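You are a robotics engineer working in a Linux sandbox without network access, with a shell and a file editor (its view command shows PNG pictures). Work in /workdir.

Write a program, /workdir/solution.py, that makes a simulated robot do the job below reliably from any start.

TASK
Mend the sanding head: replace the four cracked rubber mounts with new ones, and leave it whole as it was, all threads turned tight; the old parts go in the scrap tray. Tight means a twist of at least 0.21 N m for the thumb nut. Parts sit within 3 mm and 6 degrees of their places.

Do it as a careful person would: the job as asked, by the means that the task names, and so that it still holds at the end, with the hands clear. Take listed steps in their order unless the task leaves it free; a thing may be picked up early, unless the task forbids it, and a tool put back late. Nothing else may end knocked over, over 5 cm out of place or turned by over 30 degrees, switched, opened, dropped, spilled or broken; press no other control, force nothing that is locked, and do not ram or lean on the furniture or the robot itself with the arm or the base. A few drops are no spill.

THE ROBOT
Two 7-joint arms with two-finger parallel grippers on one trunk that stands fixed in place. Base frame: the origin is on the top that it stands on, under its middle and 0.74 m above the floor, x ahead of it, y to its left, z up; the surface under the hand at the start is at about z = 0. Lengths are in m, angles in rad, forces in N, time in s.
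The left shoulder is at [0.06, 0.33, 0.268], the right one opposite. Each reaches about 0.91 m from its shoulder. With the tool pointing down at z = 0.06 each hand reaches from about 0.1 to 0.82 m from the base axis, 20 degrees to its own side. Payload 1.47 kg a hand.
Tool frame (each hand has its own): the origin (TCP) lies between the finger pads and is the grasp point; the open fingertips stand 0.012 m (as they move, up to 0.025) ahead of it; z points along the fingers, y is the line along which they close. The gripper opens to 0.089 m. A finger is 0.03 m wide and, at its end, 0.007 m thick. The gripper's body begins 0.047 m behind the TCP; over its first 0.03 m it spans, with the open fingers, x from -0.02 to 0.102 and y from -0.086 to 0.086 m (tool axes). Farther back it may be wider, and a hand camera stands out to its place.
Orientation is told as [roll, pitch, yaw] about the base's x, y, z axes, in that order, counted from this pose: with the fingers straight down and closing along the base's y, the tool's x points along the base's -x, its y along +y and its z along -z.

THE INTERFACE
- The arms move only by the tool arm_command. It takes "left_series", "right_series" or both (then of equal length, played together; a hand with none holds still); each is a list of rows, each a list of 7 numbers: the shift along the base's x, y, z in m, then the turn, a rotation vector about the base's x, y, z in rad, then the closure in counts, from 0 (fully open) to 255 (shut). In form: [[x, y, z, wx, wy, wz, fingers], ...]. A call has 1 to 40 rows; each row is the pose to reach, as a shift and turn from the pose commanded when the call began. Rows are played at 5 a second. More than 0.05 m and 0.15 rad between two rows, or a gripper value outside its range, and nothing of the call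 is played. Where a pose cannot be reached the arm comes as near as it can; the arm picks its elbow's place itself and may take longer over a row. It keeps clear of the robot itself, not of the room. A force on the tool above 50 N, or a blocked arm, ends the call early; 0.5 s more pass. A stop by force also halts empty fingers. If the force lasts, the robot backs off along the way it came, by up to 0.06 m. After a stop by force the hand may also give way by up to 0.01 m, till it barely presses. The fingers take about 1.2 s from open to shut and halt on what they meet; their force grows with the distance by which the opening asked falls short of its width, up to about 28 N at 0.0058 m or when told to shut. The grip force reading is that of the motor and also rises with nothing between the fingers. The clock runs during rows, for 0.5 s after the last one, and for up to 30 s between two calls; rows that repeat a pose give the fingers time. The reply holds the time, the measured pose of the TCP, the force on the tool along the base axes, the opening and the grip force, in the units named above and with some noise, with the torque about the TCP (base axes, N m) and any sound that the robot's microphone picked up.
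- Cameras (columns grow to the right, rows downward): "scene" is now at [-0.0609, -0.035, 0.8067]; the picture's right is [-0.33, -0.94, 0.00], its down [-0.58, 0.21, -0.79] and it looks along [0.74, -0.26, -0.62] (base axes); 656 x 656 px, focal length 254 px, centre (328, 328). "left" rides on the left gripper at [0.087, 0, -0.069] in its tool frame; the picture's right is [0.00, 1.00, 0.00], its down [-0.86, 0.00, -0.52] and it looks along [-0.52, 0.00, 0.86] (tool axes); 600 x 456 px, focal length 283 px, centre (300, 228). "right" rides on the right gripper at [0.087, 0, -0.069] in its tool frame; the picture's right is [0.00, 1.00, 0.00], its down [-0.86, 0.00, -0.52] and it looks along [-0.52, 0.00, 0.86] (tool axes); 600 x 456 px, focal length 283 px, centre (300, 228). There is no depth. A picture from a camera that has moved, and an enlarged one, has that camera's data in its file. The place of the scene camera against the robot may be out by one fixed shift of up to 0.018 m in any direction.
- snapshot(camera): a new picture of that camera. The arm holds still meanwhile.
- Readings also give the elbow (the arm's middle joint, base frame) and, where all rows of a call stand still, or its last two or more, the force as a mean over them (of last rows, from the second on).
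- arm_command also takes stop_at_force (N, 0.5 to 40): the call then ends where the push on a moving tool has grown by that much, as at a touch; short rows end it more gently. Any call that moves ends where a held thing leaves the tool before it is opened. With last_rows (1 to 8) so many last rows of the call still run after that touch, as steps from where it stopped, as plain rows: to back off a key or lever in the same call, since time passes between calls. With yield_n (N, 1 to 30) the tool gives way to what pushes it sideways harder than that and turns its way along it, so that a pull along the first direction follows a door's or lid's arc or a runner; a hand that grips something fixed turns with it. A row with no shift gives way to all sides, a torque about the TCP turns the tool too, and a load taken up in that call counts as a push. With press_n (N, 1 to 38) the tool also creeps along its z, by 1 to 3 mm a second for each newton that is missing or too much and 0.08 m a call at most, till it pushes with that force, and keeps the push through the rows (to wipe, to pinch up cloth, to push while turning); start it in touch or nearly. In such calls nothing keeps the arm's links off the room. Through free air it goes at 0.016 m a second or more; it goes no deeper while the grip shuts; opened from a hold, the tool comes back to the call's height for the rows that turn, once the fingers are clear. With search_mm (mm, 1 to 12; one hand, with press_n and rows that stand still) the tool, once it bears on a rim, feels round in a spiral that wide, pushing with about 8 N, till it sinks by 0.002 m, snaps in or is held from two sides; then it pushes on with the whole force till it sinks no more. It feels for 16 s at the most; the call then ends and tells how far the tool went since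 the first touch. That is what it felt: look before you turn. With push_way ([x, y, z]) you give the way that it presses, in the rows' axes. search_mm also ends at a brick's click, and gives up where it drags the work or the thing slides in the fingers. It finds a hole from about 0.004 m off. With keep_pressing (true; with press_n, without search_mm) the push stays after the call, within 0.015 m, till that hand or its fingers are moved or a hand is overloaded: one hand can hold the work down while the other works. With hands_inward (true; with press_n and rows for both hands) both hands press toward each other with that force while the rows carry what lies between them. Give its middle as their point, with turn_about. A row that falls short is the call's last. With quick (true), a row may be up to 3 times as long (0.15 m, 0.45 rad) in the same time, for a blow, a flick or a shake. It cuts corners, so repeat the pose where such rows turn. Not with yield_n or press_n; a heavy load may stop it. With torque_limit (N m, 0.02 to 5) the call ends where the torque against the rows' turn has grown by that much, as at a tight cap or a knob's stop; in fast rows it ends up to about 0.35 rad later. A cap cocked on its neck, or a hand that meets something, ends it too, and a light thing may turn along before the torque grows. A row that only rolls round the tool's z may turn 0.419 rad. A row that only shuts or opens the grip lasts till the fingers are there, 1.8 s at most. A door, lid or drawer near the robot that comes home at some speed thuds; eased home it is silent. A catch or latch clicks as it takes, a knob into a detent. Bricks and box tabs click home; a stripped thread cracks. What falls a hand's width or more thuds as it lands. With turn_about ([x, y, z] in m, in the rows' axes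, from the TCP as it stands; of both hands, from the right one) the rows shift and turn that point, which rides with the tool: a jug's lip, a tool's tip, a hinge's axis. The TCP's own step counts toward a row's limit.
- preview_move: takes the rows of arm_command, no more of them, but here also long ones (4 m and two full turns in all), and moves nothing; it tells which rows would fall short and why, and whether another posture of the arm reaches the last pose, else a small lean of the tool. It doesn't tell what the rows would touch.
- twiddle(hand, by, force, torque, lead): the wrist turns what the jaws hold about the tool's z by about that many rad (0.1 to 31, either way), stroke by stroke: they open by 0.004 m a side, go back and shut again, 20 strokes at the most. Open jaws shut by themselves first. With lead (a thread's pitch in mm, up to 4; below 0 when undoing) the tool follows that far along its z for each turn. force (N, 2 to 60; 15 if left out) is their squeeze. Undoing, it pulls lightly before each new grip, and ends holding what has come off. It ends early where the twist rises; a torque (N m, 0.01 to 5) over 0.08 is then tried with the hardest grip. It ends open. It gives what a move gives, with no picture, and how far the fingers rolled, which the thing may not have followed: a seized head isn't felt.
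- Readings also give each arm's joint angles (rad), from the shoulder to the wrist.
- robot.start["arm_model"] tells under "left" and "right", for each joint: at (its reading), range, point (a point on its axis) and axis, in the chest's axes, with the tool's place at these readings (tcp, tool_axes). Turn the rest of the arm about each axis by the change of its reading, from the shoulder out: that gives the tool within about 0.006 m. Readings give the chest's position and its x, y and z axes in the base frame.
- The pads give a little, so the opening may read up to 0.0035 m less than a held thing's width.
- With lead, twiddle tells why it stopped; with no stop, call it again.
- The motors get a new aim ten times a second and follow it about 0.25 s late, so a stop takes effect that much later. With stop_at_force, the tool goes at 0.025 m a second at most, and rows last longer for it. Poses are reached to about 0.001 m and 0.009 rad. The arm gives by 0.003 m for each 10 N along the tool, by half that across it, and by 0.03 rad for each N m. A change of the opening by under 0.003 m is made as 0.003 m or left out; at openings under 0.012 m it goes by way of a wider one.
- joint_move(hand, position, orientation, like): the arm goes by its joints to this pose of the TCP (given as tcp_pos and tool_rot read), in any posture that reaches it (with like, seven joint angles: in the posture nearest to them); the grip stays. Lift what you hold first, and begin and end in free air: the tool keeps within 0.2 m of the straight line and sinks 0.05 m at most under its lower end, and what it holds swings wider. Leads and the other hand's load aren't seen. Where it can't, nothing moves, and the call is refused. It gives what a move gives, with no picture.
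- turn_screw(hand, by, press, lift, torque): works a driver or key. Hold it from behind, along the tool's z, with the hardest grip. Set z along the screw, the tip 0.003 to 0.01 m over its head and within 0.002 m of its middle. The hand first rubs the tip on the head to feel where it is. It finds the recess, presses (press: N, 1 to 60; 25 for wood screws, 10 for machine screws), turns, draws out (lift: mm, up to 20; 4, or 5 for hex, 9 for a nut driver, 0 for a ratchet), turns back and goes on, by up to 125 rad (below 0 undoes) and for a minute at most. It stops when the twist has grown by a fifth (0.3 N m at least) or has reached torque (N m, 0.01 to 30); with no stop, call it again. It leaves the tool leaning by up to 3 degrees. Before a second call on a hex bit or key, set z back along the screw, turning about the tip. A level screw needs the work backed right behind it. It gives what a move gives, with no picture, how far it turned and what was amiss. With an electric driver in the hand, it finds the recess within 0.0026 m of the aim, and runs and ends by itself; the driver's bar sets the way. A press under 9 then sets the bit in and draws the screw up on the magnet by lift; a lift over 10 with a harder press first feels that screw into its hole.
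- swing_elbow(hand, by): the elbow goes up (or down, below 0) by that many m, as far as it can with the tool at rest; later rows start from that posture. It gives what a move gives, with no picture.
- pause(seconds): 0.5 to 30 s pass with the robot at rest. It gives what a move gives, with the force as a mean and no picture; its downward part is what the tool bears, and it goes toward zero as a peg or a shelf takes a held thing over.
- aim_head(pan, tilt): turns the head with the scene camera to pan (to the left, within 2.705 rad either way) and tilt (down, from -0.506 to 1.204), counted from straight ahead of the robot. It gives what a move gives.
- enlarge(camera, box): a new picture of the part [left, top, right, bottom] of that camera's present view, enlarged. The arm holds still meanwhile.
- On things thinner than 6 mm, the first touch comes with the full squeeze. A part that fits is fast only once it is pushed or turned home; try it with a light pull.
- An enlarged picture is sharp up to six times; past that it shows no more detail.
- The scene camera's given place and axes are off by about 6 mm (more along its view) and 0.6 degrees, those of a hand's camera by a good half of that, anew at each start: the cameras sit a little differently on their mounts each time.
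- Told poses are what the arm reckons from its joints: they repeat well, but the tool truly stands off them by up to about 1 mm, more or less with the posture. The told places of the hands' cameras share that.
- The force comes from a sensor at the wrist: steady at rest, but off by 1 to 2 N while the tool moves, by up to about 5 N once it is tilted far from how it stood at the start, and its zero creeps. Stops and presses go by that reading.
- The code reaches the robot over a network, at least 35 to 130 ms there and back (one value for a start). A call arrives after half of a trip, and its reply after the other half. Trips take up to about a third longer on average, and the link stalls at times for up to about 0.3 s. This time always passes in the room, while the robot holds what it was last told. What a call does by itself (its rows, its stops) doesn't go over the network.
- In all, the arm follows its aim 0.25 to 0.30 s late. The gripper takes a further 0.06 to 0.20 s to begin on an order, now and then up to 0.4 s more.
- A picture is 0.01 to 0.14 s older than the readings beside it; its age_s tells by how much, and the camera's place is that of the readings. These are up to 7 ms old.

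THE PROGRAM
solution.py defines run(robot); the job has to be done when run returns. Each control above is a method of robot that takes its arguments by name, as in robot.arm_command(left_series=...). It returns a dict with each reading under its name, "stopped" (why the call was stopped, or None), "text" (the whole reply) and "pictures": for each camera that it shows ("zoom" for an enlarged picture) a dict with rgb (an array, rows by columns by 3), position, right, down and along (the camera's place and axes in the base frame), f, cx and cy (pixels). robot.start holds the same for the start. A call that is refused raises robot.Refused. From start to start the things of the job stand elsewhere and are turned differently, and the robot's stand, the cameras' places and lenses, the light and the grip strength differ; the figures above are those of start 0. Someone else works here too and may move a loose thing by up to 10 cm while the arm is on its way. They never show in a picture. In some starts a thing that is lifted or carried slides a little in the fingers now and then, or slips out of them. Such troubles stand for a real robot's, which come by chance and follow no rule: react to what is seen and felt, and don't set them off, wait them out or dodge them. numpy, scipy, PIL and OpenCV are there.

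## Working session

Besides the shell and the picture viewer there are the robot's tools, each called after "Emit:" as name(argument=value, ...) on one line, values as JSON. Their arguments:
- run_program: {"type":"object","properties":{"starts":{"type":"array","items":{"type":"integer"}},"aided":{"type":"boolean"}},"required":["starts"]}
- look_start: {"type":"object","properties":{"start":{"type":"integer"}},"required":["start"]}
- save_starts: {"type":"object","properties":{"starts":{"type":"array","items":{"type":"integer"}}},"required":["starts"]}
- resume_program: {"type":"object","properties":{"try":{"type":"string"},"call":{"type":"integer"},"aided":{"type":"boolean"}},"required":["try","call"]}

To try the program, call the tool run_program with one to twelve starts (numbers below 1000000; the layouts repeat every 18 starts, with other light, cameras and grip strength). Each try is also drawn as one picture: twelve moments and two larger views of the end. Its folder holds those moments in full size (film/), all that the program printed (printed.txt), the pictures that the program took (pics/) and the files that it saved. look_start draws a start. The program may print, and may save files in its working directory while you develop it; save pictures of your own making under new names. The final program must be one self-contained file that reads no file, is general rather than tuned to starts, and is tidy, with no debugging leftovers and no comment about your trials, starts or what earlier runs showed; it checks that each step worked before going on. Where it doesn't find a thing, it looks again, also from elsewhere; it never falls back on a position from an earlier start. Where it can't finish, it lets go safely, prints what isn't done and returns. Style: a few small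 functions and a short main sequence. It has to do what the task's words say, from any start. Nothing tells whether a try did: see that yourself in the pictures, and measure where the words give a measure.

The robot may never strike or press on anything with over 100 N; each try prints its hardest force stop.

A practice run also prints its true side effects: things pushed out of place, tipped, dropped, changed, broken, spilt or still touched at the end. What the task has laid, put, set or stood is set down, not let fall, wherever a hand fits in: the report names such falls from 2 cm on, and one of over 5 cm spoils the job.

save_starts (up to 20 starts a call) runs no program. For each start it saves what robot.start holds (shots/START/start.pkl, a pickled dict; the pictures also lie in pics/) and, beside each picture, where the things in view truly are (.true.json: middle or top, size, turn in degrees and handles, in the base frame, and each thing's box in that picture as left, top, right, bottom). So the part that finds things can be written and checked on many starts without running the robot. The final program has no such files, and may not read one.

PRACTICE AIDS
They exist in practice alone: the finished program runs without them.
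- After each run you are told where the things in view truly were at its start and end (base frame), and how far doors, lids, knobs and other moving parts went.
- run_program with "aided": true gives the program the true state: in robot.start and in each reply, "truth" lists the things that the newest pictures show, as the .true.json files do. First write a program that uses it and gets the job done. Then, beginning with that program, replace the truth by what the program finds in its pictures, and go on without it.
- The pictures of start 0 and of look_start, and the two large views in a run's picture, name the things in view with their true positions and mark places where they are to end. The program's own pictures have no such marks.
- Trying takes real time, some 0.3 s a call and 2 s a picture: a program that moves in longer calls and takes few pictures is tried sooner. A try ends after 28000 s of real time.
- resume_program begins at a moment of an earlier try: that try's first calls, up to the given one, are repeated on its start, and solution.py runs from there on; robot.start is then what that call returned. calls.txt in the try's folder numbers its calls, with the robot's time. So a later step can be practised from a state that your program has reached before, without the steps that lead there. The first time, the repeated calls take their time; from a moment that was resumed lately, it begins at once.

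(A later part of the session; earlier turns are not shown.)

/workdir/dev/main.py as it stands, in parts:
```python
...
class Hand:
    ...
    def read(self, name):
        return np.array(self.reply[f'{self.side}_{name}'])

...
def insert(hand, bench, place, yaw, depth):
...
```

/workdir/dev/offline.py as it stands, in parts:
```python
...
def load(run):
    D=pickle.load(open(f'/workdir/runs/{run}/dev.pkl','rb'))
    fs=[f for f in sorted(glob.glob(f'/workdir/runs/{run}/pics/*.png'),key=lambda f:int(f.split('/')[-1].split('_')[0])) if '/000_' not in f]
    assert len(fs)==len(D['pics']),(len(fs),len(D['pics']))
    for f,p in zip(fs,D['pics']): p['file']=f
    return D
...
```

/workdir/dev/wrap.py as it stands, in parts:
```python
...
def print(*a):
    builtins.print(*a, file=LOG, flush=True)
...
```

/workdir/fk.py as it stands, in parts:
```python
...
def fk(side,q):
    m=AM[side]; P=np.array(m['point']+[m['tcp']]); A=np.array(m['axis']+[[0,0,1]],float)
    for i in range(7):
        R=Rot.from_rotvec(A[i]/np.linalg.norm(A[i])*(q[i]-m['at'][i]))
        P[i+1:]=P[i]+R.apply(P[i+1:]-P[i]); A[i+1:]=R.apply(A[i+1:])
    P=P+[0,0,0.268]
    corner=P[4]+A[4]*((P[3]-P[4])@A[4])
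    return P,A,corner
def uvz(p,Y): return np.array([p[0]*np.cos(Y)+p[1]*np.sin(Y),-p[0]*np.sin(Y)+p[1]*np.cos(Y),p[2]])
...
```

```bash
cd /workdir; cat dev/wrap.py; cat dev/offline.py; cat ev.py; cat show.sh; ls runs | head -80
```

```text
# ======== development wrapper
import builtins, pickle, traceback, time as _time
np.set_printoptions(precision=4, suppress=True, linewidth=200)
LOG = open('log.txt', 'w')
TRUTH = {}
DEV = {}
def print(*a):
    builtins.print(*a, file=LOG, flush=True)
def _short(t):
    return f"{t['name'][:9]} {t['centre']} y{t['yaw']} t{t['tilt']}"
class Spy:
    def __init__(s, robot):
        s._r = robot; s.start = robot.start; s.Refused = robot.Refused; s.n = 0; s.side = None; s.seen = set(); s.last = None; s.pics = []
    def __getattr__(s, name):
        f = getattr(s._r, name)
        def call(**kw):
            r = f(**kw); s.n += 1
            side = next((k[:-7] for k in kw if k.endswith('_series')), kw.get('hand'))
            opts = {k: v for k, v in kw.items() if not k.endswith('_series') and k not in ('hand', 'like', 'position', 'orientation')}
            if side:
                extra = [l[:150] for l in r['text'].split('\n') if not l.startswith(('time', 'left_', 'right_', 'chest', 'head pan')) and 'joints allow' not in l]
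                g = lambda k: np.array(r[side + '_' + k]); s.last = {k: r[side + '_' + k] for k in ('tcp_pos', 'tool_rot', 'width')}
                print(f"  {s.n} {name[:7]} t={r['time']} p={g('tcp_pos')} r={g('tool_rot')} F={g('ft_force')} w={g('width')} q={g('joint angles').round(2)}", opts or '', extra or '')
            else:
                print(f"  {s.n} {name}")
                s.pics.append(dict(n=s.n, arm=s.last, truth=r.get('truth'), fix=DEV['hand'].fix.copy() if 'hand' in DEV else None,
                                   held=DEV['hand'].held.kind.name if 'hand' in DEV and DEV['hand'].held else None))
            if r.get('truth') is not None:
                TRUTH['now'] = [t for t in r['truth'] if 'centre' in t and any(k in t['name'] for k in ('pad', 'nut', 'washer', 'mount', 'tray', 'block')) and 'walnut' not in t['name']]
                new = [_short(t) for t in TRUTH['now'] if _short(t) not in s.seen]
                s.seen.update(new)
                if new: print('      T', '; '.join(new))
            return r
        return call
NAMES = {'pad': 'sanding pad', 'plate': 'pad plate', 'washer': 'washer', 'nut': 'nut', 'old mount': 'cracked', 'new mount': 'new rubber', 'tray': 'tray', 'block': 'block'}
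def _true(thing):
    c = [t for t in TRUTH['now'] if NAMES[thing.kind.name] in t['name']]
    return min(c, key=lambda t: np.linalg.norm(np.array(t['centre'][:2]) - thing.top[:2])) if c else None
def dev_update(thing):
    DEV['hand'].look()
    t = _true(thing)
    if t and np.linalg.norm(np.array(t['centre'][:2]) - thing.top[:2]) > 0.006:
        print('MOVED', thing.kind.name, thing.top, _short(t)); thing.top[:2] = t['centre'][:2]; thing.yaw = np.radians(t['yaw']) + np.pi / 2 * (thing.kind in (TRAY, BLOCK))
def dev_locate(thing, found, score, share):
    t = _true(thing)
    if t is None or np.linalg.norm(np.array(t['centre'][:2]) - thing.top[:2]) > 0.015:
        dev_update(thing); look_down(DEV['hand'], DEV['bench'], thing); t = _true(thing)
        if t is None: raise Lost
    err = (found.top[:2] - t['centre'][:2]) * 1e3
    print('LOC', thing.kind.name, 'score %.2f share %.2f' % (score, share), 'err', err.round(1), 'vs expected', ((found.top - thing.top)[:2] * 1e3).round(1))
    if np.linalg.norm(err) < 3.5 and share > 0.5: thing.top[:2], thing.yaw = found.top[:2], found.yaw
    else: thing.top[:2], thing.yaw = np.array(t['centre'][:2]) + DEV['off'], np.radians(t['yaw'])
def dev_search(hand, bench, thing):
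    for u, v in ((0, -0.1), (-0.2, -0.1), (0.15, -0.1)):
        hand.travel(bench.head.point([u, v, 0.14]), bench.head.yaw + np.pi / 2); hand.look()
        c = [t for t in TRUTH['now'] if NAMES[thing.kind.name] in t['name']]
        if thing.kind in (OLD, NEW): c = [t for t in c if t['tilt'] > 30 and (thing.kind is NEW or np.linalg.norm(t['centre'][:2] - bench.things[0].top[:2]) > 0.06)]
        if c:
            t = c[0]; print('FOUND', _short(t))
            if t['tilt'] > 20 and not (t['tilt'] > 160 and thing.kind in (NUT, WASHER, PLATE)): raise Unfinished
            thing.top = np.array([*t['centre'][:2], t['foot_top_z'][1]]); thing.yaw = np.radians(t['yaw']); return
    raise Unfinished
def dev_new(hand, bench, block):
    hand.travel(np.array([*block.top[:2], 0.22]), bench.head.yaw + np.pi); dev_update(block)
    t = [t for t in TRUTH['now'] if 'new rubber' in t['name'] and t['centre'][2] < 0.04 and t['tilt'] < 10][0]
    return Thing(NEW, [*t['centre'][:2], 0.04])
def dev_map(bench):
    im = np.dstack([bench.grey * 120, bench.green * 160 + bench.grey * 80, bench.grey * 120]).astype('u1')
    c = bench.obstacles(); i = np.round(bench.head.local(c)[:, :2] / bench.STEP).astype(int) + np.array(im.shape[:2]) // 2
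    ok = (i >= 0).all(1) & (i < im.shape[:2]).all(1); im[i[ok, 0], i[ok, 1]] = np.c_[255 - np.minimum(c[ok, 2], .27) * 900, 0 * c[ok, 2], 255 + 0 * c[ok, 2]]
    cv2.imwrite('map.png', cv2.resize(im.transpose(1, 0, 2)[::-1], None, fx=2, fy=2, interpolation=0))
_run, _survey = run, survey
def survey(robot):
    DEV['hand'], DEV['bench'] = _survey(robot)
    t = [t for t in robot.start['truth'] + TRUTH['now'] if t['name'] == 'sanding pad'][0]
    DEV['off'] = DEV['bench'].head.top[:2] - t['centre'][:2]; print('offset', DEV['off'])
    return DEV['hand'], DEV['bench']
def run(robot):
    spy = Spy(robot); t0 = _time.time()
    try: _run(spy)
    except Exception: print(traceback.format_exc()); builtins.print(traceback.format_exc()[-300:])
    pickle.dump(dict(pics=spy.pics, head=(DEV['bench'].head.top, DEV['bench'].head.yaw) if 'bench' in DEV else None, white=DEV['hand'].white if 'hand' in DEV else None, fix=DEV['hand'].fix if 'hand' in DEV else None), open('dev.pkl', 'wb'))
    builtins.print('real time', round(_time.time() - t0))
import sys,pickle,glob,json,re,cv2,numpy as np
np.set_printoptions(precision=2,suppress=True,linewidth=200)
def load(run):
    D=pickle.load(open(f'/workdir/runs/{run}/dev.pkl','rb'))
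    fs=[f for f in sorted(glob.glob(f'/workdir/runs/{run}/pics/*.png'),key=lambda f:int(f.split('/')[-1].split('_')[0])) if '/000_' not in f]
    assert len(fs)==len(D['pics']),(len(fs),len(D['pics']))
    for f,p in zip(fs,D['pics']): p['file']=f
    return D
def picture(f):
    j=json.load(open(f[:-4]+'.json')); j['rgb']=cv2.imread(f)[...,::-1].copy()
    return j
import sys,re
skip=re.compile(sys.argv[2] if len(sys.argv)>2 and sys.argv[2] else r'^(park|calib|head|tray|block|offset|MOVED|LOC new|nut )')
W=int(sys.argv[3]) if len(sys.argv)>3 else 200
for run in sys.argv[1].split(','):
    print('==',run); n=0
    for l in open(f'runs/{run}/log.txt'):
        l=l.rstrip()
        if l.startswith('      T') or skip.search(l): continue
        if l.startswith(' '):
            m=re.search(r'\[["\'].*\]$',l)
            if not m or not re.match(r'\s+\d+ ',l): continue
            msgs=[x for x in eval(m.group(0)) if not re.search('changed by as much|fingers rolled|strokes|heard: pop|hardest press|stops so far|went since|it sank|come off its',x)]
            if not msgs: continue
            l=' '.join(l.split()[:3])+' '+re.search(r'p=\[[^\]]*\]',l).group(0)+' '+re.search(r'w=\S+',l).group(0)+' '+str(msgs)
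        m=re.match(r'(set down|insert|searched).* (\S+)$',l)
        if m:
            v=float(m.group(2))
            if abs(v)<0.0012: continue
            l=l[:m.start(2)]+f'{v*1e3:.1f}'
        print(l[:W]); n+=1
        if n>40: break
#!/bin/bash
# show.sh run from to
awk -v a=$2 -v b=$3 '{ if ($1 ~ /^[0-9]+$/) n=$1+0; if (n>=a && n<=b) print }' runs/$1/log.txt | sed 's/the force on the tool changed by as much as was asked[^]]*/TOUCH/; s/arm_com //; s/stop_at_force/saf/; s/  */ /g; s/stopped in row [0-9]* ([a-z]* hand): //' | cut -c1-${4:-200}
002_start0
003_start0
004_start0
005_start0
006_start0
007_start0
008_start0
008_start1
008_start2
008_start3
008_start4
008_start5
008_start6
008_start7
008_start8
009_start0
010_start4
011_start4
011_start6
012_start6
013_start0
013_start1
013_start11
013_start15
013_start17
013_start2
013_start3
013_start5
013_start6
013_start7
013_start8
013_start9
```

```bash
cd /workdir; ls runs/013_start0 runs/013_start0/film; ls runs/013_start0/pics | head -100 | tr '\n' ' '; python3 -c "
import json
for t in json.load(open('shots/0/pics/000_scene.true.json')): print(t)
" 2>&1 | cut -c1-330; cat mont.py; cat fk.py; cat post.py
```

```text
runs/013_start0:
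calls.txt
dev.pkl
film
film.png
log.txt
map.png
pics
printed.txt
solution.py

runs/013_start0/film:
00_0s.png
01_19s.png
02_37s.png
03_54s.png
04_213s.png
05_289s.png
06_322s.png
07_378s.png
08_446s.png
09_524s.png
10_669s.png
11_814s.png
000_left.json 000_left.png 000_right.json 000_right.png 000_scene.json 000_scene.png 006_right.json 006_right.png 008_right.json 008_right.png 011_right.json 011_right.png 013_right.json 013_right.png 017_right.json 017_right.png 021_right.json 021_right.png 025_right.json 025_right.png 035_zoom.json 035_zoom.png 059_zoom.json 059_zoom.png 077_zoom.json 077_zoom.png 092_zoom.json 092_zoom.png 107_zoom.json 107_zoom.png 108_right.json 108_right.png 126_zoom.json 126_zoom.png 127_right.json 127_right.png 142_zoom.json 142_zoom.png 143_right.json 143_right.png 160_zoom.json 160_zoom.png 161_right.json 161_right.png 170_right.json 170_right.png 172_zoom.json 172_zoom.png 180_zoom.json 180_zoom.png 183_zoom.json 183_zoom.png 191_right.json 191_right.png 193_zoom.json 193_zoom.png 201_zoom.json 201_zoom.png 204_zoom.json 204_zoom.png 212_right.json 212_right.png 214_zoom.json 214_zoom.png 223_zoom.json 223_zoom.png 226_zoom.json 226_zoom.png 233_right.json 233_right.png 235_zoom.json 235_zoom.png 244_zoom.json 244_zoom.png 247_zoom.json 247_zoom.png 253_zoom.json 253_zoom.png 261_zoom.json 261_zoom.png 265_zoom.json 265_zoom.png 271_zoom.json 271_zoom.png 273_zoom.json 273_zoom.png 281_zoom.json 281_zoom.png 284_zoom.json 284_zoom.png 292_zoom.json 292_zoom.png 294_zoom.json 294_zoom.png 302_zoom.json 302_zoom.png 305_zoom.json 305_zoom.png 318_zoom.json 318_zoom.png time_s
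things
import sys,cv2,numpy as np,os
out=sys.argv[1]; n=int(sys.argv[2]); sc=float(sys.argv[3]); fs=sys.argv[4:]
ims=[]
for f in fs:
    i=cv2.imread(f)
    i=cv2.resize(i,None,fx=sc,fy=sc,interpolation=cv2.INTER_AREA if sc<1 else cv2.INTER_CUBIC)
    p=f.split('/')
    cv2.putText(i,(p[-3] if len(p)>2 else '')+' '+p[-1][:-4],(3,12),0,0.4,(0,255,255),1)
    ims.append(i)
H=max(i.shape[0] for i in ims);W=max(i.shape[1] for i in ims)
rows=(len(ims)+n-1)//n
M=np.zeros((rows*H,n*W,3),np.uint8)
for k,i in enumerate(ims): M[k//n*H:k//n*H+i.shape[0],k%n*W:k%n*W+i.shape[1]]=i
cv2.imwrite(out,M)
import pickle, numpy as np
from scipy.spatial.transform import Rotation as Rot
np.set_printoptions(precision=3,suppress=True,linewidth=200)
AM=pickle.load(open('/workdir/shots/0/start.pkl','rb'))['arm_model']
def fk(side,q):
    m=AM[side]; P=np.array(m['point']+[m['tcp']]); A=np.array(m['axis']+[[0,0,1]],float)
    for i in range(7):
        R=Rot.from_rotvec(A[i]/np.linalg.norm(A[i])*(q[i]-m['at'][i]))
        P[i+1:]=P[i]+R.apply(P[i+1:]-P[i]); A[i+1:]=R.apply(A[i+1:])
    P=P+[0,0,0.268]
    corner=P[4]+A[4]*((P[3]-P[4])@A[4])
    return P,A,corner
def uvz(p,Y): return np.array([p[0]*np.cos(Y)+p[1]*np.sin(Y),-p[0]*np.sin(Y)+p[1]*np.cos(Y),p[2]])
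if __name__=='__main__':
  Y=np.pi/4
  for tag,q in [('hit',[-1.225,-0.567,0.522,2.089,0.267,1.555]),('hit',[-0.878,-0.822,0.346,2.079,0.255,1.845]),('hit',[-0.984,-0.813,0.424,2.135,0.304,1.766]),('hit',[-0.888,-0.621,0.475,2.086,0.26,1.63]),('hit',[-0.773,-0.698,0.41,2.229,0.239,1.536]),('hit',[-1.29,-0.654,0.316,2.187,0.182,1.581]),
   ('start',[-1.84,-0.68,0.38,2.18,0.24,1.6]),('start',[-0.95,-0.87,0.35,2.08,0.28,1.89]),('start',[-1.08,-0.97,0.38,2.2,0.33,1.87]),
   ('ok',[-1.223,-0.103,1.023,1.805,0.086,1.389]),('ok',[-1.112,0.005,1.147,1.976,-0.009,1.166]),('ok',[-1.112,-0.122,0.846,2.213,0.108,1.009]),('ok',[-1.534,-0.241,1.23,2.201,0.264,1.038]),('ok',[-0.663,-0.178,0.375,2.108,0.11,1.162]),('ok',[-0.597,-0.04,0.33,2.258,0.079,0.923])]:
    P,A,c=fk('left',q+[0]); print(tag,'elbow',uvz(P[3],Y),'corner',uvz(c,Y),'wrist',uvz(P[4],Y),'tcp',uvz(P[7],Y),'j4axis',uvz(A[3],Y))
import re,sys,numpy as np
from fk import fk,uvz
for l in open(f'runs/{sys.argv[1]}/log.txt'):
    m=re.search(r'q=\[([^\]]*)\]',l)
    if not m: continue
    q=np.array(m.group(1).split(),float); P,A,c=fk('left',q); Y=np.pi/4
    print(l.split()[0],l.split()[1],'tcp',uvz(P[7],Y).round(2),'q',q,'elbow',uvz(P[3],Y).round(2),'corner',uvz(c,Y).round(2),l[m.end():].strip()[:90])
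```

View /workdir/start0/pics/000_scene.png

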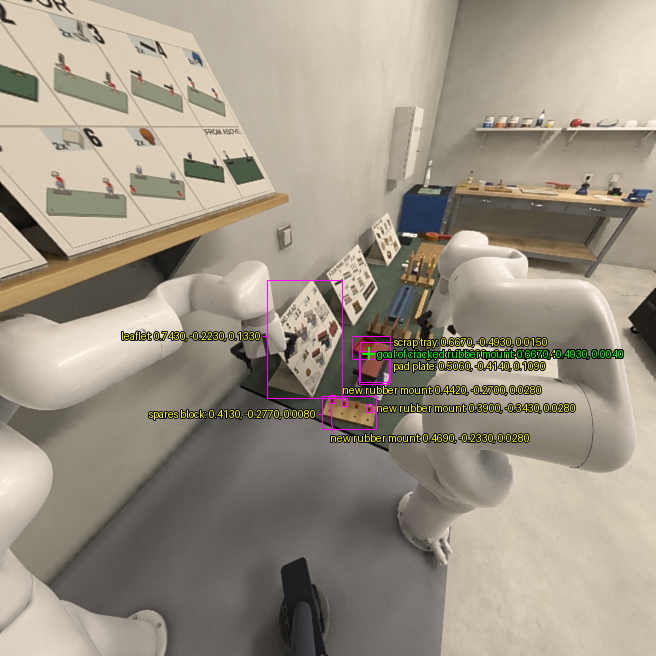

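```bash
cd /workdir; R=runs/013_start0/pics; python3 mont.py /tmp/m.png 4 0.7 $R/006_right.png $R/008_right.png $R/011_right.png $R/013_right.png $R/017_right.png $R/021_right.png $R/025_right.png $R/035_zoom.png $R/059_zoom.png $R/077_zoom.png $R/092_zoom.png $R/107_zoom.png
```

```text
(no output)
```

View /tmp/m.png

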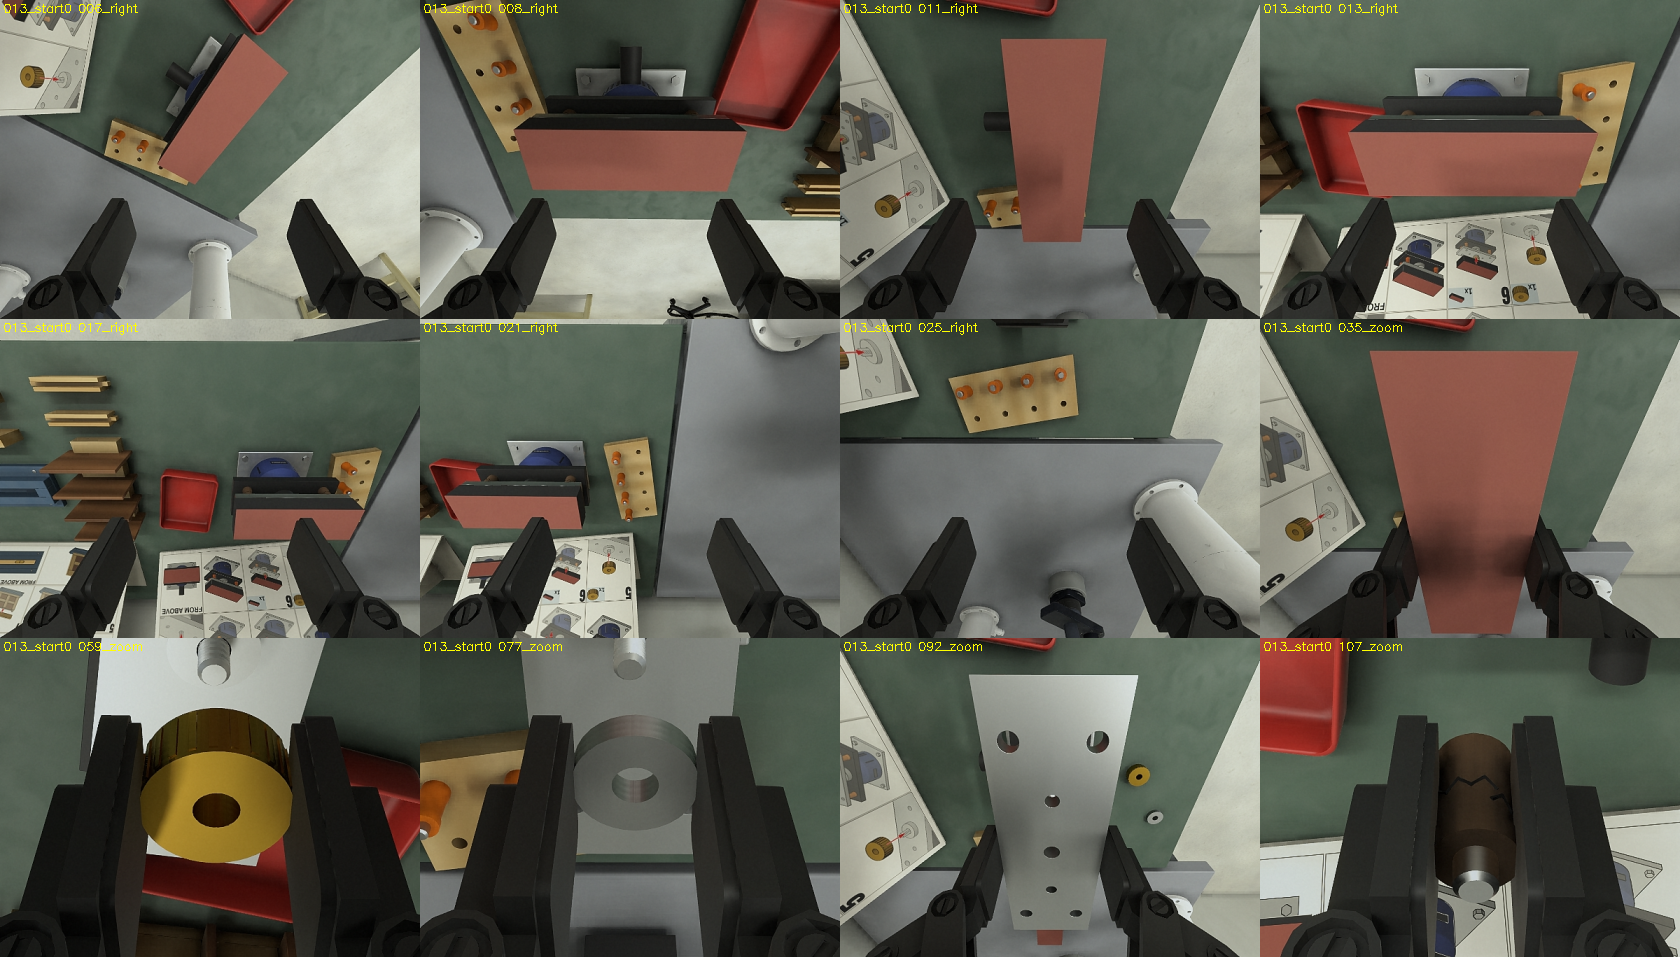

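```bash
cd /workdir; cat > /tmp/lean.py <<'E'
import re,sys,numpy as np
sys.path.insert(0,'/workdir')
from fk import fk,uvz
for run in sys.argv[1].split(','):
    L=open(f'runs/{run}/log.txt').read().split('\n')
    left=int(run.split('start')[1])%18 not in (0,4,5,8,11,13,16,17); side='left' if left else 'right'; m_=1 if left else -1
    print('==',run); prev=None; out=[]
    for l in L:
        m=re.search(r'q=\[([^\]]*)\]',l)
        if 'Refused' in l: out.append(l[:150])
        if not m: continue
        q=np.array(m.group(1).split(),float); P,A,c=fk(side,q); sh=np.array([.06,.33*m_,0])
        d=P[7]-sh; b=np.arctan2(d[1],d[0]); e=P[3]-sh; lean=-m_*(-np.sin(b)*e[0]+np.cos(b)*e[1])
        if prev is None or abs(lean-prev)>0.015 or 'joint_m' in l or 'swing' in l:
            out.append(f"{l.split()[0]} {l.split()[1][:3]} r={np.hypot(*d[:2]):.2f} z={P[7][2]:.2f} lean={lean:.2f} q={q.round(1)} ev={uvz(P[3],np.pi/4*m_)[1]:.2f} ez={P[3][2]:.2f} cz={c[2]:.2f}"); prev=lean
    print('\n'.join(out[:int(sys.argv[2])]))
E
python3 /tmp/lean.py 012_start6,013_start1,013_start2,013_start3,013_start15,013_start11,013_start8 14
```

```text
== 012_start6
1 arm r=0.22 z=0.30 lean=0.19 q=[-1.  -1.1  0.4  2.5  0.4  1.7  2.4] ev=0.11 ez=0.44 cz=0.51
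2 arm r=0.44 z=0.31 lean=0.08 q=[-1.4 -0.3  1.   2.   0.3  1.4  2.7] ev=0.12 ez=0.56 cz=0.63
3 arm r=0.44 z=0.22 lean=0.03 q=[-1.  -0.1  0.8  2.2  0.1  1.1  0.5] ev=0.16 ez=0.56 cz=0.63
4 joi r=0.44 z=0.22 lean=0.10 q=[-1.6 -0.4  1.2  2.2  0.4  1.1  0.2] ev=0.09 ez=0.55 cz=0.61
5 arm r=0.39 z=0.19 lean=0.17 q=[-1.2 -0.7  1.2  2.3  0.7  1.2  0.4] ev=0.08 ez=0.51 cz=0.57
6 arm r=0.31 z=0.19 lean=0.22 q=[-0.8 -1.   0.9  2.6  0.8  1.3  0.5] ev=0.15 ez=0.46 cz=0.52
7 arm r=0.31 z=0.19 lean=0.14 q=[-0.5 -0.7  0.7  2.6  0.5  1.1 -0.9] ev=0.21 ez=0.52 cz=0.58
8 arm r=0.44 z=0.19 lean=0.01 q=[-0.8 -0.1  0.6  2.2  0.   1.  -1.1] ev=0.16 ez=0.56 cz=0.63
9 arm r=0.64 z=0.19 lean=-0.03 q=[-0.5  0.7  0.4  1.2 -0.2  1.3  0.6] ev=0.11 ez=0.47 cz=0.54
10 arm r=0.64 z=0.19 lean=-0.01 q=[-0.3  0.6  0.1  1.2 -0.1  1.2  2.1] ev=0.09 ez=0.47 cz=0.55
11 arm r=0.54 z=0.19 lean=-0.05 q=[-0.6  0.3  0.6  1.8 -0.2  1.1 -0.3] ev=0.14 ez=0.53 cz=0.60
13 arm r=0.53 z=0.06 lean=-0.07 q=[-0.6  0.5  0.6  2.  -0.4  0.8 -0.5] ev=0.12 ez=0.50 cz=0.55
14 arm r=0.53 z=0.19 lean=-0.05 q=[-0.6  0.3  0.7  1.9 -0.2  1.1 -0.6] ev=0.14 ez=0.54 cz=0.60
15 arm r=0.44 z=0.19 lean=0.01 q=[-0.7 -0.1  0.5  2.2  0.   1.   0.5] ev=0.17 ez=0.56 cz=0.63
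== 013_start1
1 arm r=0.29 z=0.31 lean=0.11 q=[-1.8 -0.7  0.4  2.4  0.3  1.4  1.6] ev=0.04 ez=0.52 cz=0.59
2 arm r=0.44 z=0.30 lean=0.18 q=[-1.8 -0.8  1.2  1.9  0.7  1.6  2.4] ev=0.01 ez=0.50 cz=0.56
3 arm r=0.43 z=0.29 lean=0.06 q=[-1.3 -0.3  0.9  2.   0.2  1.3 -0. ] ev=0.13 ez=0.56 cz=0.63
6 arm r=0.43 z=0.21 lean=0.14 q=[-1.7 -0.5  1.3  2.2  0.6  1.2  1.7] ev=0.05 ez=0.53 cz=0.59
8 arm r=0.43 z=0.20 lean=0.06 q=[-1.4 -0.2  1.1  2.2  0.2  1.   0.4] ev=0.13 ez=0.56 cz=0.62
10 arm r=0.43 z=0.20 lean=0.04 q=[-1.2 -0.2  0.9  2.2  0.2  1.  -1.2] ev=0.15 ez=0.56 cz=0.63
12 joi r=0.43 z=0.20 lean=0.07 q=[-1.5 -0.2  1.2  2.2  0.3  1.  -1.2] ev=0.12 ez=0.56 cz=0.62
13 arm r=0.60 z=0.28 lean=-0.08 q=[-0.8  0.6  1.   1.3 -0.5  1.5 -0.7] ev=0.16 ez=0.49 cz=0.55
15 arm r=0.39 z=0.28 lean=0.15 q=[-1.  -0.6  0.9  2.2  0.5  1.4 -1. ] ev=0.12 ez=0.52 cz=0.59
17 arm r=0.30 z=0.26 lean=0.25 q=[-1.1 -1.1  0.8  2.4  0.7  1.6  0.2] ev=0.07 ez=0.42 cz=0.48
19 arm r=0.43 z=0.19 lean=0.18 q=[-1.8 -0.7  1.4  2.2  0.7  1.2 -0. ] ev=0.01 ez=0.50 cz=0.56
27 arm r=0.19 z=0.19 lean=0.25 q=[-0.1 -1.4  0.7  2.9  0.7  1.6  0.9] ev=0.35 ez=0.35 cz=0.41
29 arm r=0.20 z=0.19 lean=0.23 q=[-0.  -1.4  0.7  2.9  0.6  1.6  1. ] ev=0.36 ez=0.37 cz=0.43
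32 arm r=0.44 z=0.19 lean=0.01 q=[-0.7 -0.1  0.4  2.2  0.   1.   0.5] ev=0.17 ez=0.56 cz=0.63
== 013_start2
1 arm r=0.22 z=0.30 lean=0.17 q=[-0.9 -1.   0.4  2.5  0.4  1.6  2.5] ev=0.14 ez=0.46 cz=0.53
2 arm r=0.43 z=0.31 lean=0.06 q=[-1.2 -0.3  0.8  2.   0.2  1.3  2.7] ev=0.14 ez=0.56 cz=0.63
3 arm r=0.43 z=0.29 lean=0.03 q=[-0.8 -0.2  0.5  2.   0.1  1.3  0. ] ev=0.17 ez=0.56 cz=0.64
8 arm r=0.44 z=0.20 lean=0.01 q=[-0.8 -0.1  0.6  2.2  0.   1.   0.5] ev=0.16 ez=0.56 cz=0.63
12 joi r=0.44 z=0.20 lean=0.05 q=[-1.5 -0.2  1.2  2.2  0.2  1.  -1.2] ev=0.13 ez=0.56 cz=0.62
13 arm r=0.61 z=0.28 lean=-0.08 q=[-0.8  0.6  1.   1.2 -0.5  1.5 -0.7] ev=0.15 ez=0.48 cz=0.55
15 arm r=0.40 z=0.28 lean=0.14 q=[-1.  -0.6  1.   2.2  0.5  1.4 -1. ] ev=0.13 ez=0.53 cz=0.60
17 arm r=0.31 z=0.26 lean=0.24 q=[-1.1 -1.1  0.8  2.4  0.7  1.6  0.2] ev=0.08 ez=0.43 cz=0.49
19 arm r=0.44 z=0.19 lean=0.16 q=[-1.8 -0.6  1.4  2.2  0.7  1.2  0. ] ev=0.02 ez=0.51 cz=0.57
27 arm r=0.20 z=0.19 lean=0.27 q=[-0.  -1.5  0.8  2.8  0.8  1.7  1. ] ev=0.36 ez=0.33 cz=0.38
== 013_start3
1 arm r=0.21 z=0.31 lean=0.19 q=[-1.1 -1.1  0.4  2.5  0.4  1.7  2.3] ev=0.10 ez=0.44 cz=0.51
2 arm r=0.43 z=0.30 lean=0.09 q=[-1.4 -0.4  1.   2.   0.3  1.4  2.6] ev=0.11 ez=0.55 cz=0.62
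3 arm r=0.43 z=0.29 lean=0.04 q=[-1.  -0.2  0.6  2.   0.1  1.3  0. ] ev=0.16 ez=0.56 cz=0.64
8 arm r=0.44 z=0.20 lean=0.02 q=[-1.  -0.1  0.7  2.2  0.1  1.   0.5] ev=0.16 ez=0.56 cz=0.63
12 joi r=0.44 z=0.20 lean=0.06 q=[-1.5 -0.2  1.2  2.2  0.2  1.  -1.2] ev=0.12 ez=0.56 cz=0.62
13 arm r=0.61 z=0.29 lean=-0.08 q=[-0.8  0.6  1.   1.2 -0.5  1.5 -0.7] ev=0.15 ez=0.48 cz=0.55
15 arm r=0.39 z=0.28 lean=0.14 q=[-1.  -0.6  1.   2.2  0.5  1.4 -1. ] ev=0.12 ez=0.53 cz=0.60
17 arm r=0.30 z=0.26 lean=0.25 q=[-1.1 -1.1  0.8  2.4  0.7  1.6  0.2] ev=0.08 ez=0.43 cz=0.49
19 arm r=0.44 z=0.19 lean=0.17 q=[-1.8 -0.6  1.4  2.2  0.7  1.2  0. ] ev=0.02 ez=0.51 cz=0.56
27 arm r=0.21 z=0.19 lean=0.27 q=[-0.1 -1.4  0.8  2.8  0.8  1.7  1. ] ev=0.35 ez=0.34 cz=0.40
28 arm r=0.21 z=0.19 lean=0.25 q=[ 0.  -1.4  0.7  2.8  0.7  1.6  1. ] ev=0.37 ez=0.37 cz=0.43
30 arm r=0.21 z=0.13 lean=0.22 q=[ 0.2 -1.2  0.8  3.   0.8  1.4  1.1] ev=0.39 ez=0.40 cz=0.45
34 arm r=0.44 z=0.19 lean=0.01 q=[-0.6 -0.1  0.4  2.2  0.   1.   0.5] ev=0.17 ez=0.56 cz=0.63
45 joi r=0.44 z=0.19 lean=0.06 q=[-1.5 -0.2  1.2  2.2  0.2  1.   2.4] ev=0.12 ez=0.56 cz=0.62
== 013_start15
1 arm r=0.35 z=0.31 lean=0.11 q=[-1.2 -0.6  0.6  2.2  0.3  1.4  2.4] ev=0.11 ez=0.54 cz=0.61
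2 arm r=0.43 z=0.30 lean=0.06 q=[-1.2 -0.3  0.9  2.   0.2  1.3  2.7] ev=0.13 ez=0.56 cz=0.63
3 arm r=0.43 z=0.29 lean=0.03 q=[-0.9 -0.2  0.6  2.   0.1  1.3  0. ] ev=0.16 ez=0.56 cz=0.64
6 arm r=0.44 z=0.21 lean=0.02 q=[-1.  -0.1  0.7  2.2  0.1  1.   2.1] ev=0.16 ez=0.56 cz=0.63
12 joi r=0.44 z=0.20 lean=0.05 q=[-1.5 -0.2  1.2  2.2  0.2  1.  -1.2] ev=0.13 ez=0.56 cz=0.62
13 arm r=0.61 z=0.28 lean=-0.08 q=[-0.8  0.7  1.   1.2 -0.5  1.5 -0.7] ev=0.14 ez=0.48 cz=0.55
15 arm r=0.40 z=0.28 lean=0.14 q=[-1.  -0.6  1.   2.2  0.5  1.4 -1. ] ev=0.12 ez=0.53 cz=0.60
17 arm r=0.31 z=0.26 lean=0.25 q=[-1.1 -1.1  0.9  2.4  0.7  1.6  0.2] ev=0.07 ez=0.43 cz=0.49
19 arm r=0.44 z=0.19 lean=0.17 q=[-1.8 -0.7  1.4  2.2  0.7  1.2  0. ] ev=0.02 ez=0.50 cz=0.56
27 arm r=0.27 z=0.19 lean=0.20 q=[-0.2 -1.   0.8  2.7  0.6  1.3 -1.9] ev=0.28 ez=0.46 cz=0.52
28 arm r=0.38 z=0.19 lean=0.12 q=[ 0.3 -0.5  1.   2.4  0.5  1.1 -2.9] ev=0.28 ez=0.54 cz=0.60
29 arm r=0.38 z=0.05 lean=-0.05 q=[ 0.2  0.2  1.2  2.6 -0.3  0.5 -2.3] ev=0.11 ez=0.55 cz=0.59
32 arm r=0.38 z=0.08 lean=0.03 q=[ 0.3 -0.1  1.2  2.6  0.2  0.6 -2.7] ev=0.17 ez=0.56 cz=0.61
33 arm r=0.38 z=0.19 lean=0.10 q=[ 0.4 -0.4  0.9  2.4  0.4  1.  -2.9] ev=0.27 ez=0.55 cz=0.61
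== 013_start11
1 arm r=0.38 z=0.30 lean=0.06 q=[-1.1 -0.4  0.5  2.1  0.2  1.3  2.4] ev=-0.15 ez=0.56 cz=0.63
2 arm r=0.45 z=0.31 lean=0.03 q=[-1.  -0.1  0.8  1.9  0.1  1.3  2.9] ev=-0.15 ez=0.56 cz=0.64
6 arm r=0.45 z=0.21 lean=0.01 q=[-0.7 -0.1  0.5  2.2  0.   1.  -1. ] ev=-0.16 ez=0.56 cz=0.63
12 joi r=0.45 z=0.20 lean=0.05 q=[-1.6 -0.2  1.3  2.2  0.2  1.   2. ] ev=-0.13 ez=0.56 cz=0.62
13 arm r=0.51 z=0.28 lean=-0.06 q=[-1.6  0.3  1.2  1.8 -0.2  1.3  2. ] ev=-0.23 ez=0.55 cz=0.62
15 joi r=0.51 z=0.28 lean=0.07 q=[-2.5 -0.3  1.8  1.8  0.3  1.3  1.6] ev=-0.10 ez=0.54 cz=0.61
16 arm r=0.26 z=0.28 lean=-0.15 q=[-2.6  0.9  2.7  2.5 -0.4  1.5  2.6] ev=-0.40 ez=0.48 cz=0.55
18 joi r=0.26 z=0.28 lean=0.19 q=[-1.  -1.   0.6  2.5  0.5  1.5  1.6] ev=-0.11 ez=0.47 cz=0.53
19 arm r=0.29 z=0.26 lean=0.13 q=[-0.5 -0.8  0.5  2.5  0.4  1.4  0.6] ev=-0.21 ez=0.51 cz=0.58
21 arm r=0.45 z=0.19 lean=0.00 q=[-0.8 -0.   0.6  2.2  0.   1.   0.6] ev=-0.16 ez=0.56 cz=0.63
29 joi r=0.45 z=0.19 lean=0.04 q=[-1.6 -0.1  1.4  2.2  0.2  1.   0.5] ev=-0.13 ez=0.56 cz=0.62
30 arm r=0.25 z=0.19 lean=0.30 q=[-0.1 -1.6  0.9  2.7  1.   1.8  1.1] ev=-0.35 ez=0.30 cz=0.35
31 arm r=0.25 z=0.05 lean=0.10 q=[ 0.6 -0.5  0.9  3.   0.7  0.6  1.6] ev=-0.28 ez=0.54 cz=0.58
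35 arm r=0.25 z=0.19 lean=0.15 q=[ 0.6 -0.9  0.6  2.8  0.5  1.2  1.6] ev=-0.39 ez=0.48 cz=0.55
== 013_start8
1 arm r=0.35 z=0.31 lean=0.08 q=[-1.1 -0.5  0.5  2.2  0.2  1.4  2.5] ev=-0.14 ez=0.55 cz=0.62
2 arm r=0.49 z=0.31 lean=-0.01 q=[-1.   0.1  0.8  1.8 -0.   1.3  3. ] ev=-0.17 ez=0.56 cz=0.63
6 arm r=0.50 z=0.21 lean=-0.04 q=[-1.2  0.2  1.   2.  -0.2  1.1 -0.9] ev=-0.18 ez=0.55 cz=0.62
10 arm r=0.49 z=0.20 lean=-0.02 q=[-0.9  0.1  0.7  2.  -0.1  1.   2.2] ev=-0.17 ez=0.55 cz=0.62
12 joi r=0.50 z=0.20 lean=0.08 q=[-2.2 -0.3  1.8  2.   0.4  1.1  1.9] ev=-0.08 ez=0.54 cz=0.61
15 arm r=0.30 z=0.28 lean=0.20 q=[-1.3 -0.9  0.7  2.4  0.6  1.5  1.5] ev=-0.05 ez=0.48 cz=0.54
17 arm r=0.32 z=0.26 lean=0.15 q=[-0.9 -0.7  0.7  2.4  0.4  1.4  0.4] ev=-0.15 ez=0.52 cz=0.58
19 arm r=0.50 z=0.19 lean=-0.04 q=[-1.2  0.2  1.   2.  -0.2  1.   0.7] ev=-0.18 ez=0.55 cz=0.61
22 arm r=0.49 z=0.14 lean=-0.06 q=[-1.1  0.3  0.9  2.1 -0.3  0.9  0.8] ev=-0.19 ez=0.54 cz=0.60
25 arm r=0.49 z=0.19 lean=-0.04 q=[-1.1  0.2  0.9  2.  -0.2  1.   0.7] ev=-0.18 ez=0.55 cz=0.61
Refused: it found no way there; nothing moved
```

```bash
cd /workdir; python3 fk.py | cut -c1-140; grep -h -i "blocked\|leant\|above 50\|force stop" runs/01[123]_*/log.txt runs/008_*/printed.txt | cut -c1-330 | head -20; cat runs/013_start1/printed.txt | tail -5; python3 /tmp/lean.py 011_start6 60 | tail -50
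```

```text
hit elbow [0.179 0.117 0.54 ] corner [0.18  0.096 0.614] wrist [0.522 0.093 0.61 ] tcp [0.599 0.093 0.363] j4axis [0.012 0.963 0.268]
hit elbow [0.097 0.156 0.504] corner [0.073 0.141 0.576] wrist [0.395 0.069 0.668] tcp [0.469 0.054 0.422] j4axis [0.143 0.958 0.248]
hit elbow [0.104 0.134 0.504] corner [0.086 0.113 0.577] wrist [0.417 0.058 0.642] tcp [0.492 0.048 0.395] j4axis [0.097 0.949 0.299]
hit elbow [0.146 0.153 0.533] corner [0.137 0.135 0.608] wrist [0.463 0.031 0.625] tcp [0.533 0.011 0.378] j4axis [0.279 0.923 0.266]
hit elbow [0.124 0.172 0.523] corner [0.118 0.153 0.598] wrist [0.441 0.041 0.598] tcp [0.522 0.018 0.353] j4axis [0.317 0.913 0.256]
hit elbow [0.162 0.11  0.531] corner [0.165 0.095 0.607] wrist [0.497 0.179 0.612] tcp [0.571 0.2   0.365] j4axis [-0.244  0.951  0.189]
start elbow [0.22  0.054 0.526] corner [0.231 0.039 0.602] wrist [0.482 0.271 0.613] tcp [0.54  0.323 0.367] j4axis [-0.665  0.709  0.233]
start elbow [0.089 0.142 0.495] corner [0.063 0.124 0.565] wrist [0.384 0.074 0.672] tcp [0.459 0.062 0.426] j4axis [0.064 0.963 0.262]
start elbow [0.076 0.11  0.474] corner [0.055 0.086 0.544] wrist [0.383 0.078 0.642] tcp [0.457 0.075 0.395] j4axis [-0.069  0.95   0.306]
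ok elbow [0.292 0.149 0.562] corner [0.3   0.136 0.638] wrist [ 0.584 -0.045  0.577] tcp [ 0.649 -0.086  0.33 ] j4axis [0.549 0.832 0.088]
ok elbow [0.313 0.153 0.561] corner [0.334 0.131 0.632] wrist [ 0.548 -0.1    0.496] tcp [ 0.6   -0.154  0.249] j4axis [ 0.731  0.682 -0.005
ok elbow [0.287 0.153 0.563] corner [0.32  0.128 0.628] wrist [ 0.581 -0.001  0.447] tcp [ 0.649 -0.035  0.2  ] j4axis [0.491 0.866 0.091]
ok elbow [0.271 0.119 0.557] corner [0.3   0.087 0.621] wrist [ 0.578 -0.01   0.447] tcp [ 0.65  -0.035  0.2  ] j4axis [0.443 0.868 0.225]
ok elbow [0.27  0.172 0.565] corner [0.292 0.155 0.637] wrist [0.577 0.011 0.513] tcp [ 0.65  -0.034  0.27 ] j4axis [0.471 0.879 0.065]
ok elbow [0.31  0.167 0.563] corner [0.35  0.143 0.625] wrist [0.588 0.01  0.417] tcp [ 0.65  -0.035  0.171] j4axis [0.495 0.869 0.013]
  129 arm_com t=380.1 p=[0.3967 0.3214 0.1897] r=[ 0.007  0.005 -2.356] F=[ 0.2 -0.6  0.3] w=0.0295  ['the left forearm leant on something, up to 16 N']
  131 arm_com t=383.3 p=[0.4538 0.3789 0.1903] r=[ 0.004 -0.003  2.351] F=[-0.1 -0.7  0.3] w=0.0295  ['the left forearm leant on something, up to 19 N']
  205 arm_com t=478.7 p=[0.3815 0.2752 0.1925] r=[ 0.002  0.002 -2.358] F=[-0.1 -0.2  0.8] w=0.0295  ['the left forearm leant on something, up to 135 N', 'hardest press of base, trunk or arm so far: 134 N', 'stops so far: 1', 'stopped in row 3 (left hand): the arm was blocked (forearm on something outside); the commanded pose is
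  207 arm_com t=479.8 p=[0.3996 0.338  0.1895] r=[ 0.003 -0.002 -2.361] F=[ 0.  -0.5  0.8] w=0.0295  ['the left forearm leant on something, up to 32 N', 'hardest press of base, trunk or arm so far: 134 N', 'stops so far: 1']
  208 arm_com t=480.6 p=[0.3996 0.3377 0.1896] r=[ 0.002  0.001 -2.362] F=[ 0.  -0.5  0.9] w=0.0295  ['the left forearm leant on something, up to 40 N', 'hardest press of base, trunk or arm so far: 134 N', 'stops so far: 1']
  209 arm_com t=482.2 p=[0.4064 0.3324 0.1813] r=[ 0.005  0.002 -2.36 ] F=[ 0.  -0.6  0.9] w=0.0295  ['the left forearm leant on something, up to 54 N', 'hardest press of base, trunk or arm so far: 134 N', 'stops so far: 2', 'stopped in row 2 (left hand): the arm was blocked (forearm on something outside); the commanded pose is 
  27 arm_com t=45.9 p=[0.1862 0.1833 0.1868] r=[-0.003  0.009 -2.353] F=[ 0.   0.  -0.4] w=0.0581 q=[-0.07 -1.42  0.7   2.86  0.69  1.63  0.9 ]  ['the left forearm leant on something, up to 31 N', 'stops so far: 1', 'stopped in row 13 (left hand): the arm was blocked (forearm on something outside); the commanded pose is now the 
  28 arm_com t=46.8 p=[0.1872 0.1844 0.1877] r=[-0.005  0.012 -2.339] F=[-0.1 -0.1 -0.3] w=0.0581 q=[-0.01 -1.37  0.67  2.86  0.64  1.59  0.96]  ['the left forearm leant on something, up to 50 N', 'hardest press of base, trunk or arm so far: 38 N', 'stops so far: 2', 'stopped in row 1 (left hand): the arm was blocked (forearm on
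  29 arm_com t=47.7 p=[0.1904 0.1861 0.1887] r=[ 0.     0.023 -2.327] F=[-0.2  0.  -0.6] w=0.0581 q=[-0.01 -1.37  0.67  2.86  0.64  1.58  0.97] {'stop_at_force': 3} ['the left forearm leant on something, up to 43 N', 'hardest press of base, trunk or arm so far: 40 N', 'stops so far: 3', 'stopped in row 1 (left hand): the arm was
  30 arm_com t=48.9 p=[0.1899 0.186  0.1884] r=[-0.004  0.025 -2.323] F=[ 0.2 -0.2  0. ] w=0.0725 q=[-0.01 -1.37  0.67  2.86  0.64  1.58  0.98]  ['the left forearm leant on something, up to 19 N', 'hardest press of base, trunk or arm so far: 40 N', 'stops so far: 3']
  31 arm_com t=49.9 p=[0.1897 0.186  0.2193] r=[ 0.003  0.    -2.328] F=[-0.2 -0.3  0.4] w=0.0725 q=[-0.04 -1.34  0.58  2.79  0.57  1.64  0.96]  ['the left forearm leant on something, up to 17 N', 'hardest press of base, trunk or arm so far: 40 N', 'stops so far: 3']
  27 arm_com t=45.4 p=[0.1635 0.1607 0.1896] r=[-0.004  0.007 -2.354] F=[-0.3  0.4  0. ] w=0.058 q=[-0.05 -1.5   0.76  2.83  0.76  1.73  0.96]  ['the left forearm leant on something, up to 52 N', 'hardest press of base, trunk or arm so far: 50 N', 'stops so far: 1', 'stopped in row 14 (left hand): the arm was blocked (forearm on
  28 arm_com t=47.2 p=[0.1657 0.1614 0.1898] r=[-0.002  0.011 -2.347] F=[-0.3  0.2 -0.8] w=0.058 q=[-0.09 -1.53  0.77  2.82  0.78  1.76  0.92]  ['the left forearm leant on something, up to 46 N', 'hardest press of base, trunk or arm so far: 50 N', 'stops so far: 2', 'stopped in row 1 (left hand): the arm was blocked (forearm on 
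  27 arm_com t=47.0 p=[0.1733 0.1545 0.1883] r=[-0.003  0.007 -2.349] F=[-0.2  0.1 -0.8] w=0.0581 q=[-0.08 -1.45  0.78  2.81  0.78  1.69  0.95]  ['the left forearm leant on something, up to 47 N', 'hardest press of base, trunk or arm so far: 45 N', 'stops so far: 1', 'stopped in row 14 (left hand): the arm was blocked (forearm o
  28 arm_com t=48.0 p=[0.1754 0.1564 0.1889] r=[-0.005  0.009 -2.335] F=[ 0.   0.1 -0.9] w=0.0581 q=[ 0.02 -1.35  0.74  2.82  0.7   1.59  1.04]  ['the left forearm leant on something, up to 56 N', 'hardest press of base, trunk or arm so far: 45 N', 'stops so far: 2', 'stopped in row 1 (left hand): the arm was blocked; the comman
  29 arm_com t=52.7 p=[0.1754 0.1559 0.13  ] r=[-0.002  0.    -2.337] F=[ 0.1  0.3 -0.9] w=0.0581 q=[ 0.1  -1.33  0.9   2.96  0.88  1.45  1.05] {'stop_at_force': 3} ['the left forearm leant on something, up to 38 N', 'hardest press of base, trunk or arm so far: 45 N', 'stops so far: 2']
  30 arm_com t=53.7 p=[0.1759 0.1573 0.13  ] r=[-0.005 -0.005 -2.332] F=[ 0.   0.  -0.8] w=0.0581 q=[ 0.18 -1.23  0.83  2.97  0.8   1.36  1.12] {'stop_at_force': 3} ['the left forearm leant on something, up to 42 N', 'hardest press of base, trunk or arm so far: 45 N', 'stops so far: 3', 'stopped in row 1 (left hand): the arm was
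  31 arm_com t=55.0 p=[0.1765 0.1563 0.1299] r=[-0.005 -0.005 -2.332] F=[ 0.1  0.  -0.3] w=0.0723 q=[ 0.18 -1.23  0.84  2.96  0.8   1.36  1.12]  ['the left forearm leant on something, up to 9 N', 'heard: thud', 'hardest press of base, trunk or arm so far: 45 N', 'stops so far: 3']
  32 arm_com t=56.9 p=[0.1837 0.1494 0.1413] r=[-0.023 -0.009 -2.328] F=[-0.1 -0.2 -0.2] w=0.0723 q=[ 0.12 -1.17  0.82  2.9   0.77  1.36  1.11]  ['the left forearm leant on something, up to 50 N', 'hardest press of base, trunk or arm so far: 50 N', 'stops so far: 4', 'stopped in row 2 (left hand): the arm was blocked (forearm on
  27 arm_com t=50.4 p=[0.157  0.1537 0.1887] r=[-0.005  0.004 -2.352] F=[ 0.1 -0.2 -0.7] w=0.0581 q=[-0.1  -1.57  0.79  2.81  0.81  1.8   0.93]  ['the left forearm leant on something, up to 27 N', 'stops so far: 1', 'stopped in row 14 (left hand): the arm was blocked (forearm on something outside); the commanded pose is now the 
Refused: it found no way there; nothing moved

real time 206
== 011_start6
```

```bash
cd /workdir; cp solution.py dev/old_solution.py; cat > solution.py <<'E'
import numpy as np
np.set_printoptions(precision=2, suppress=True, linewidth=200)
def run(robot):
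    r = robot.start
    side = 'left' if r['left_tcp_pos'][1] > 0.3 else 'right'
    m = 1 if side == 'left' else -1
    sh = np.array([0.06, 0.33 * m, 0])
    def state(tag):
        p = np.array(r[side + '_tcp_pos']); d = p - sh; b = np.arctan2(d[1], d[0]); e = np.array(r[side + '_elbow']) - sh
        print(tag, r['time'], p.round(3).tolist(), 'lean %.3f' % (-m * (-np.sin(b) * e[0] + np.cos(b) * e[1])), np.array(r[side + '_joint angles']))
        return p, b, np.array(r[side + '_joint angles'])
    p, b, q = state('start')
    rot = r[side + '_tool_rot']
    def attempt(tag, pos, like):
        nonlocal r
        try:
            r = robot.joint_move(hand=side, position=[float(x) for x in pos], orientation=list(rot), like=[float(x) for x in like])
            state('ok ' + tag); return True
        except robot.Refused as e:
            print('refused', tag, e); return False
    like = q.copy(); like[:3] = -np.pi / 2 - m * b, -0.5, np.pi / 2
    attempt('same', p, like) or attempt('same again', p, like)
    full = np.array([-np.pi / 2 - m * b - 0.3, -0.6, 1.4, q[3], 0.6, 1.2, q[6]])
    for k in range(3):
        attempt('full', p, full); attempt('up', p + [0, 0, 0.02], full)
        attempt('back', p, q)
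    attempt('full', p, full)
    for by in (-0.03, -0.03, 0.1, -0.03):
        r = robot.swing_elbow(hand=side, by=by); state('swing %s' % by)
E
echo ok
```

```text
ok
```

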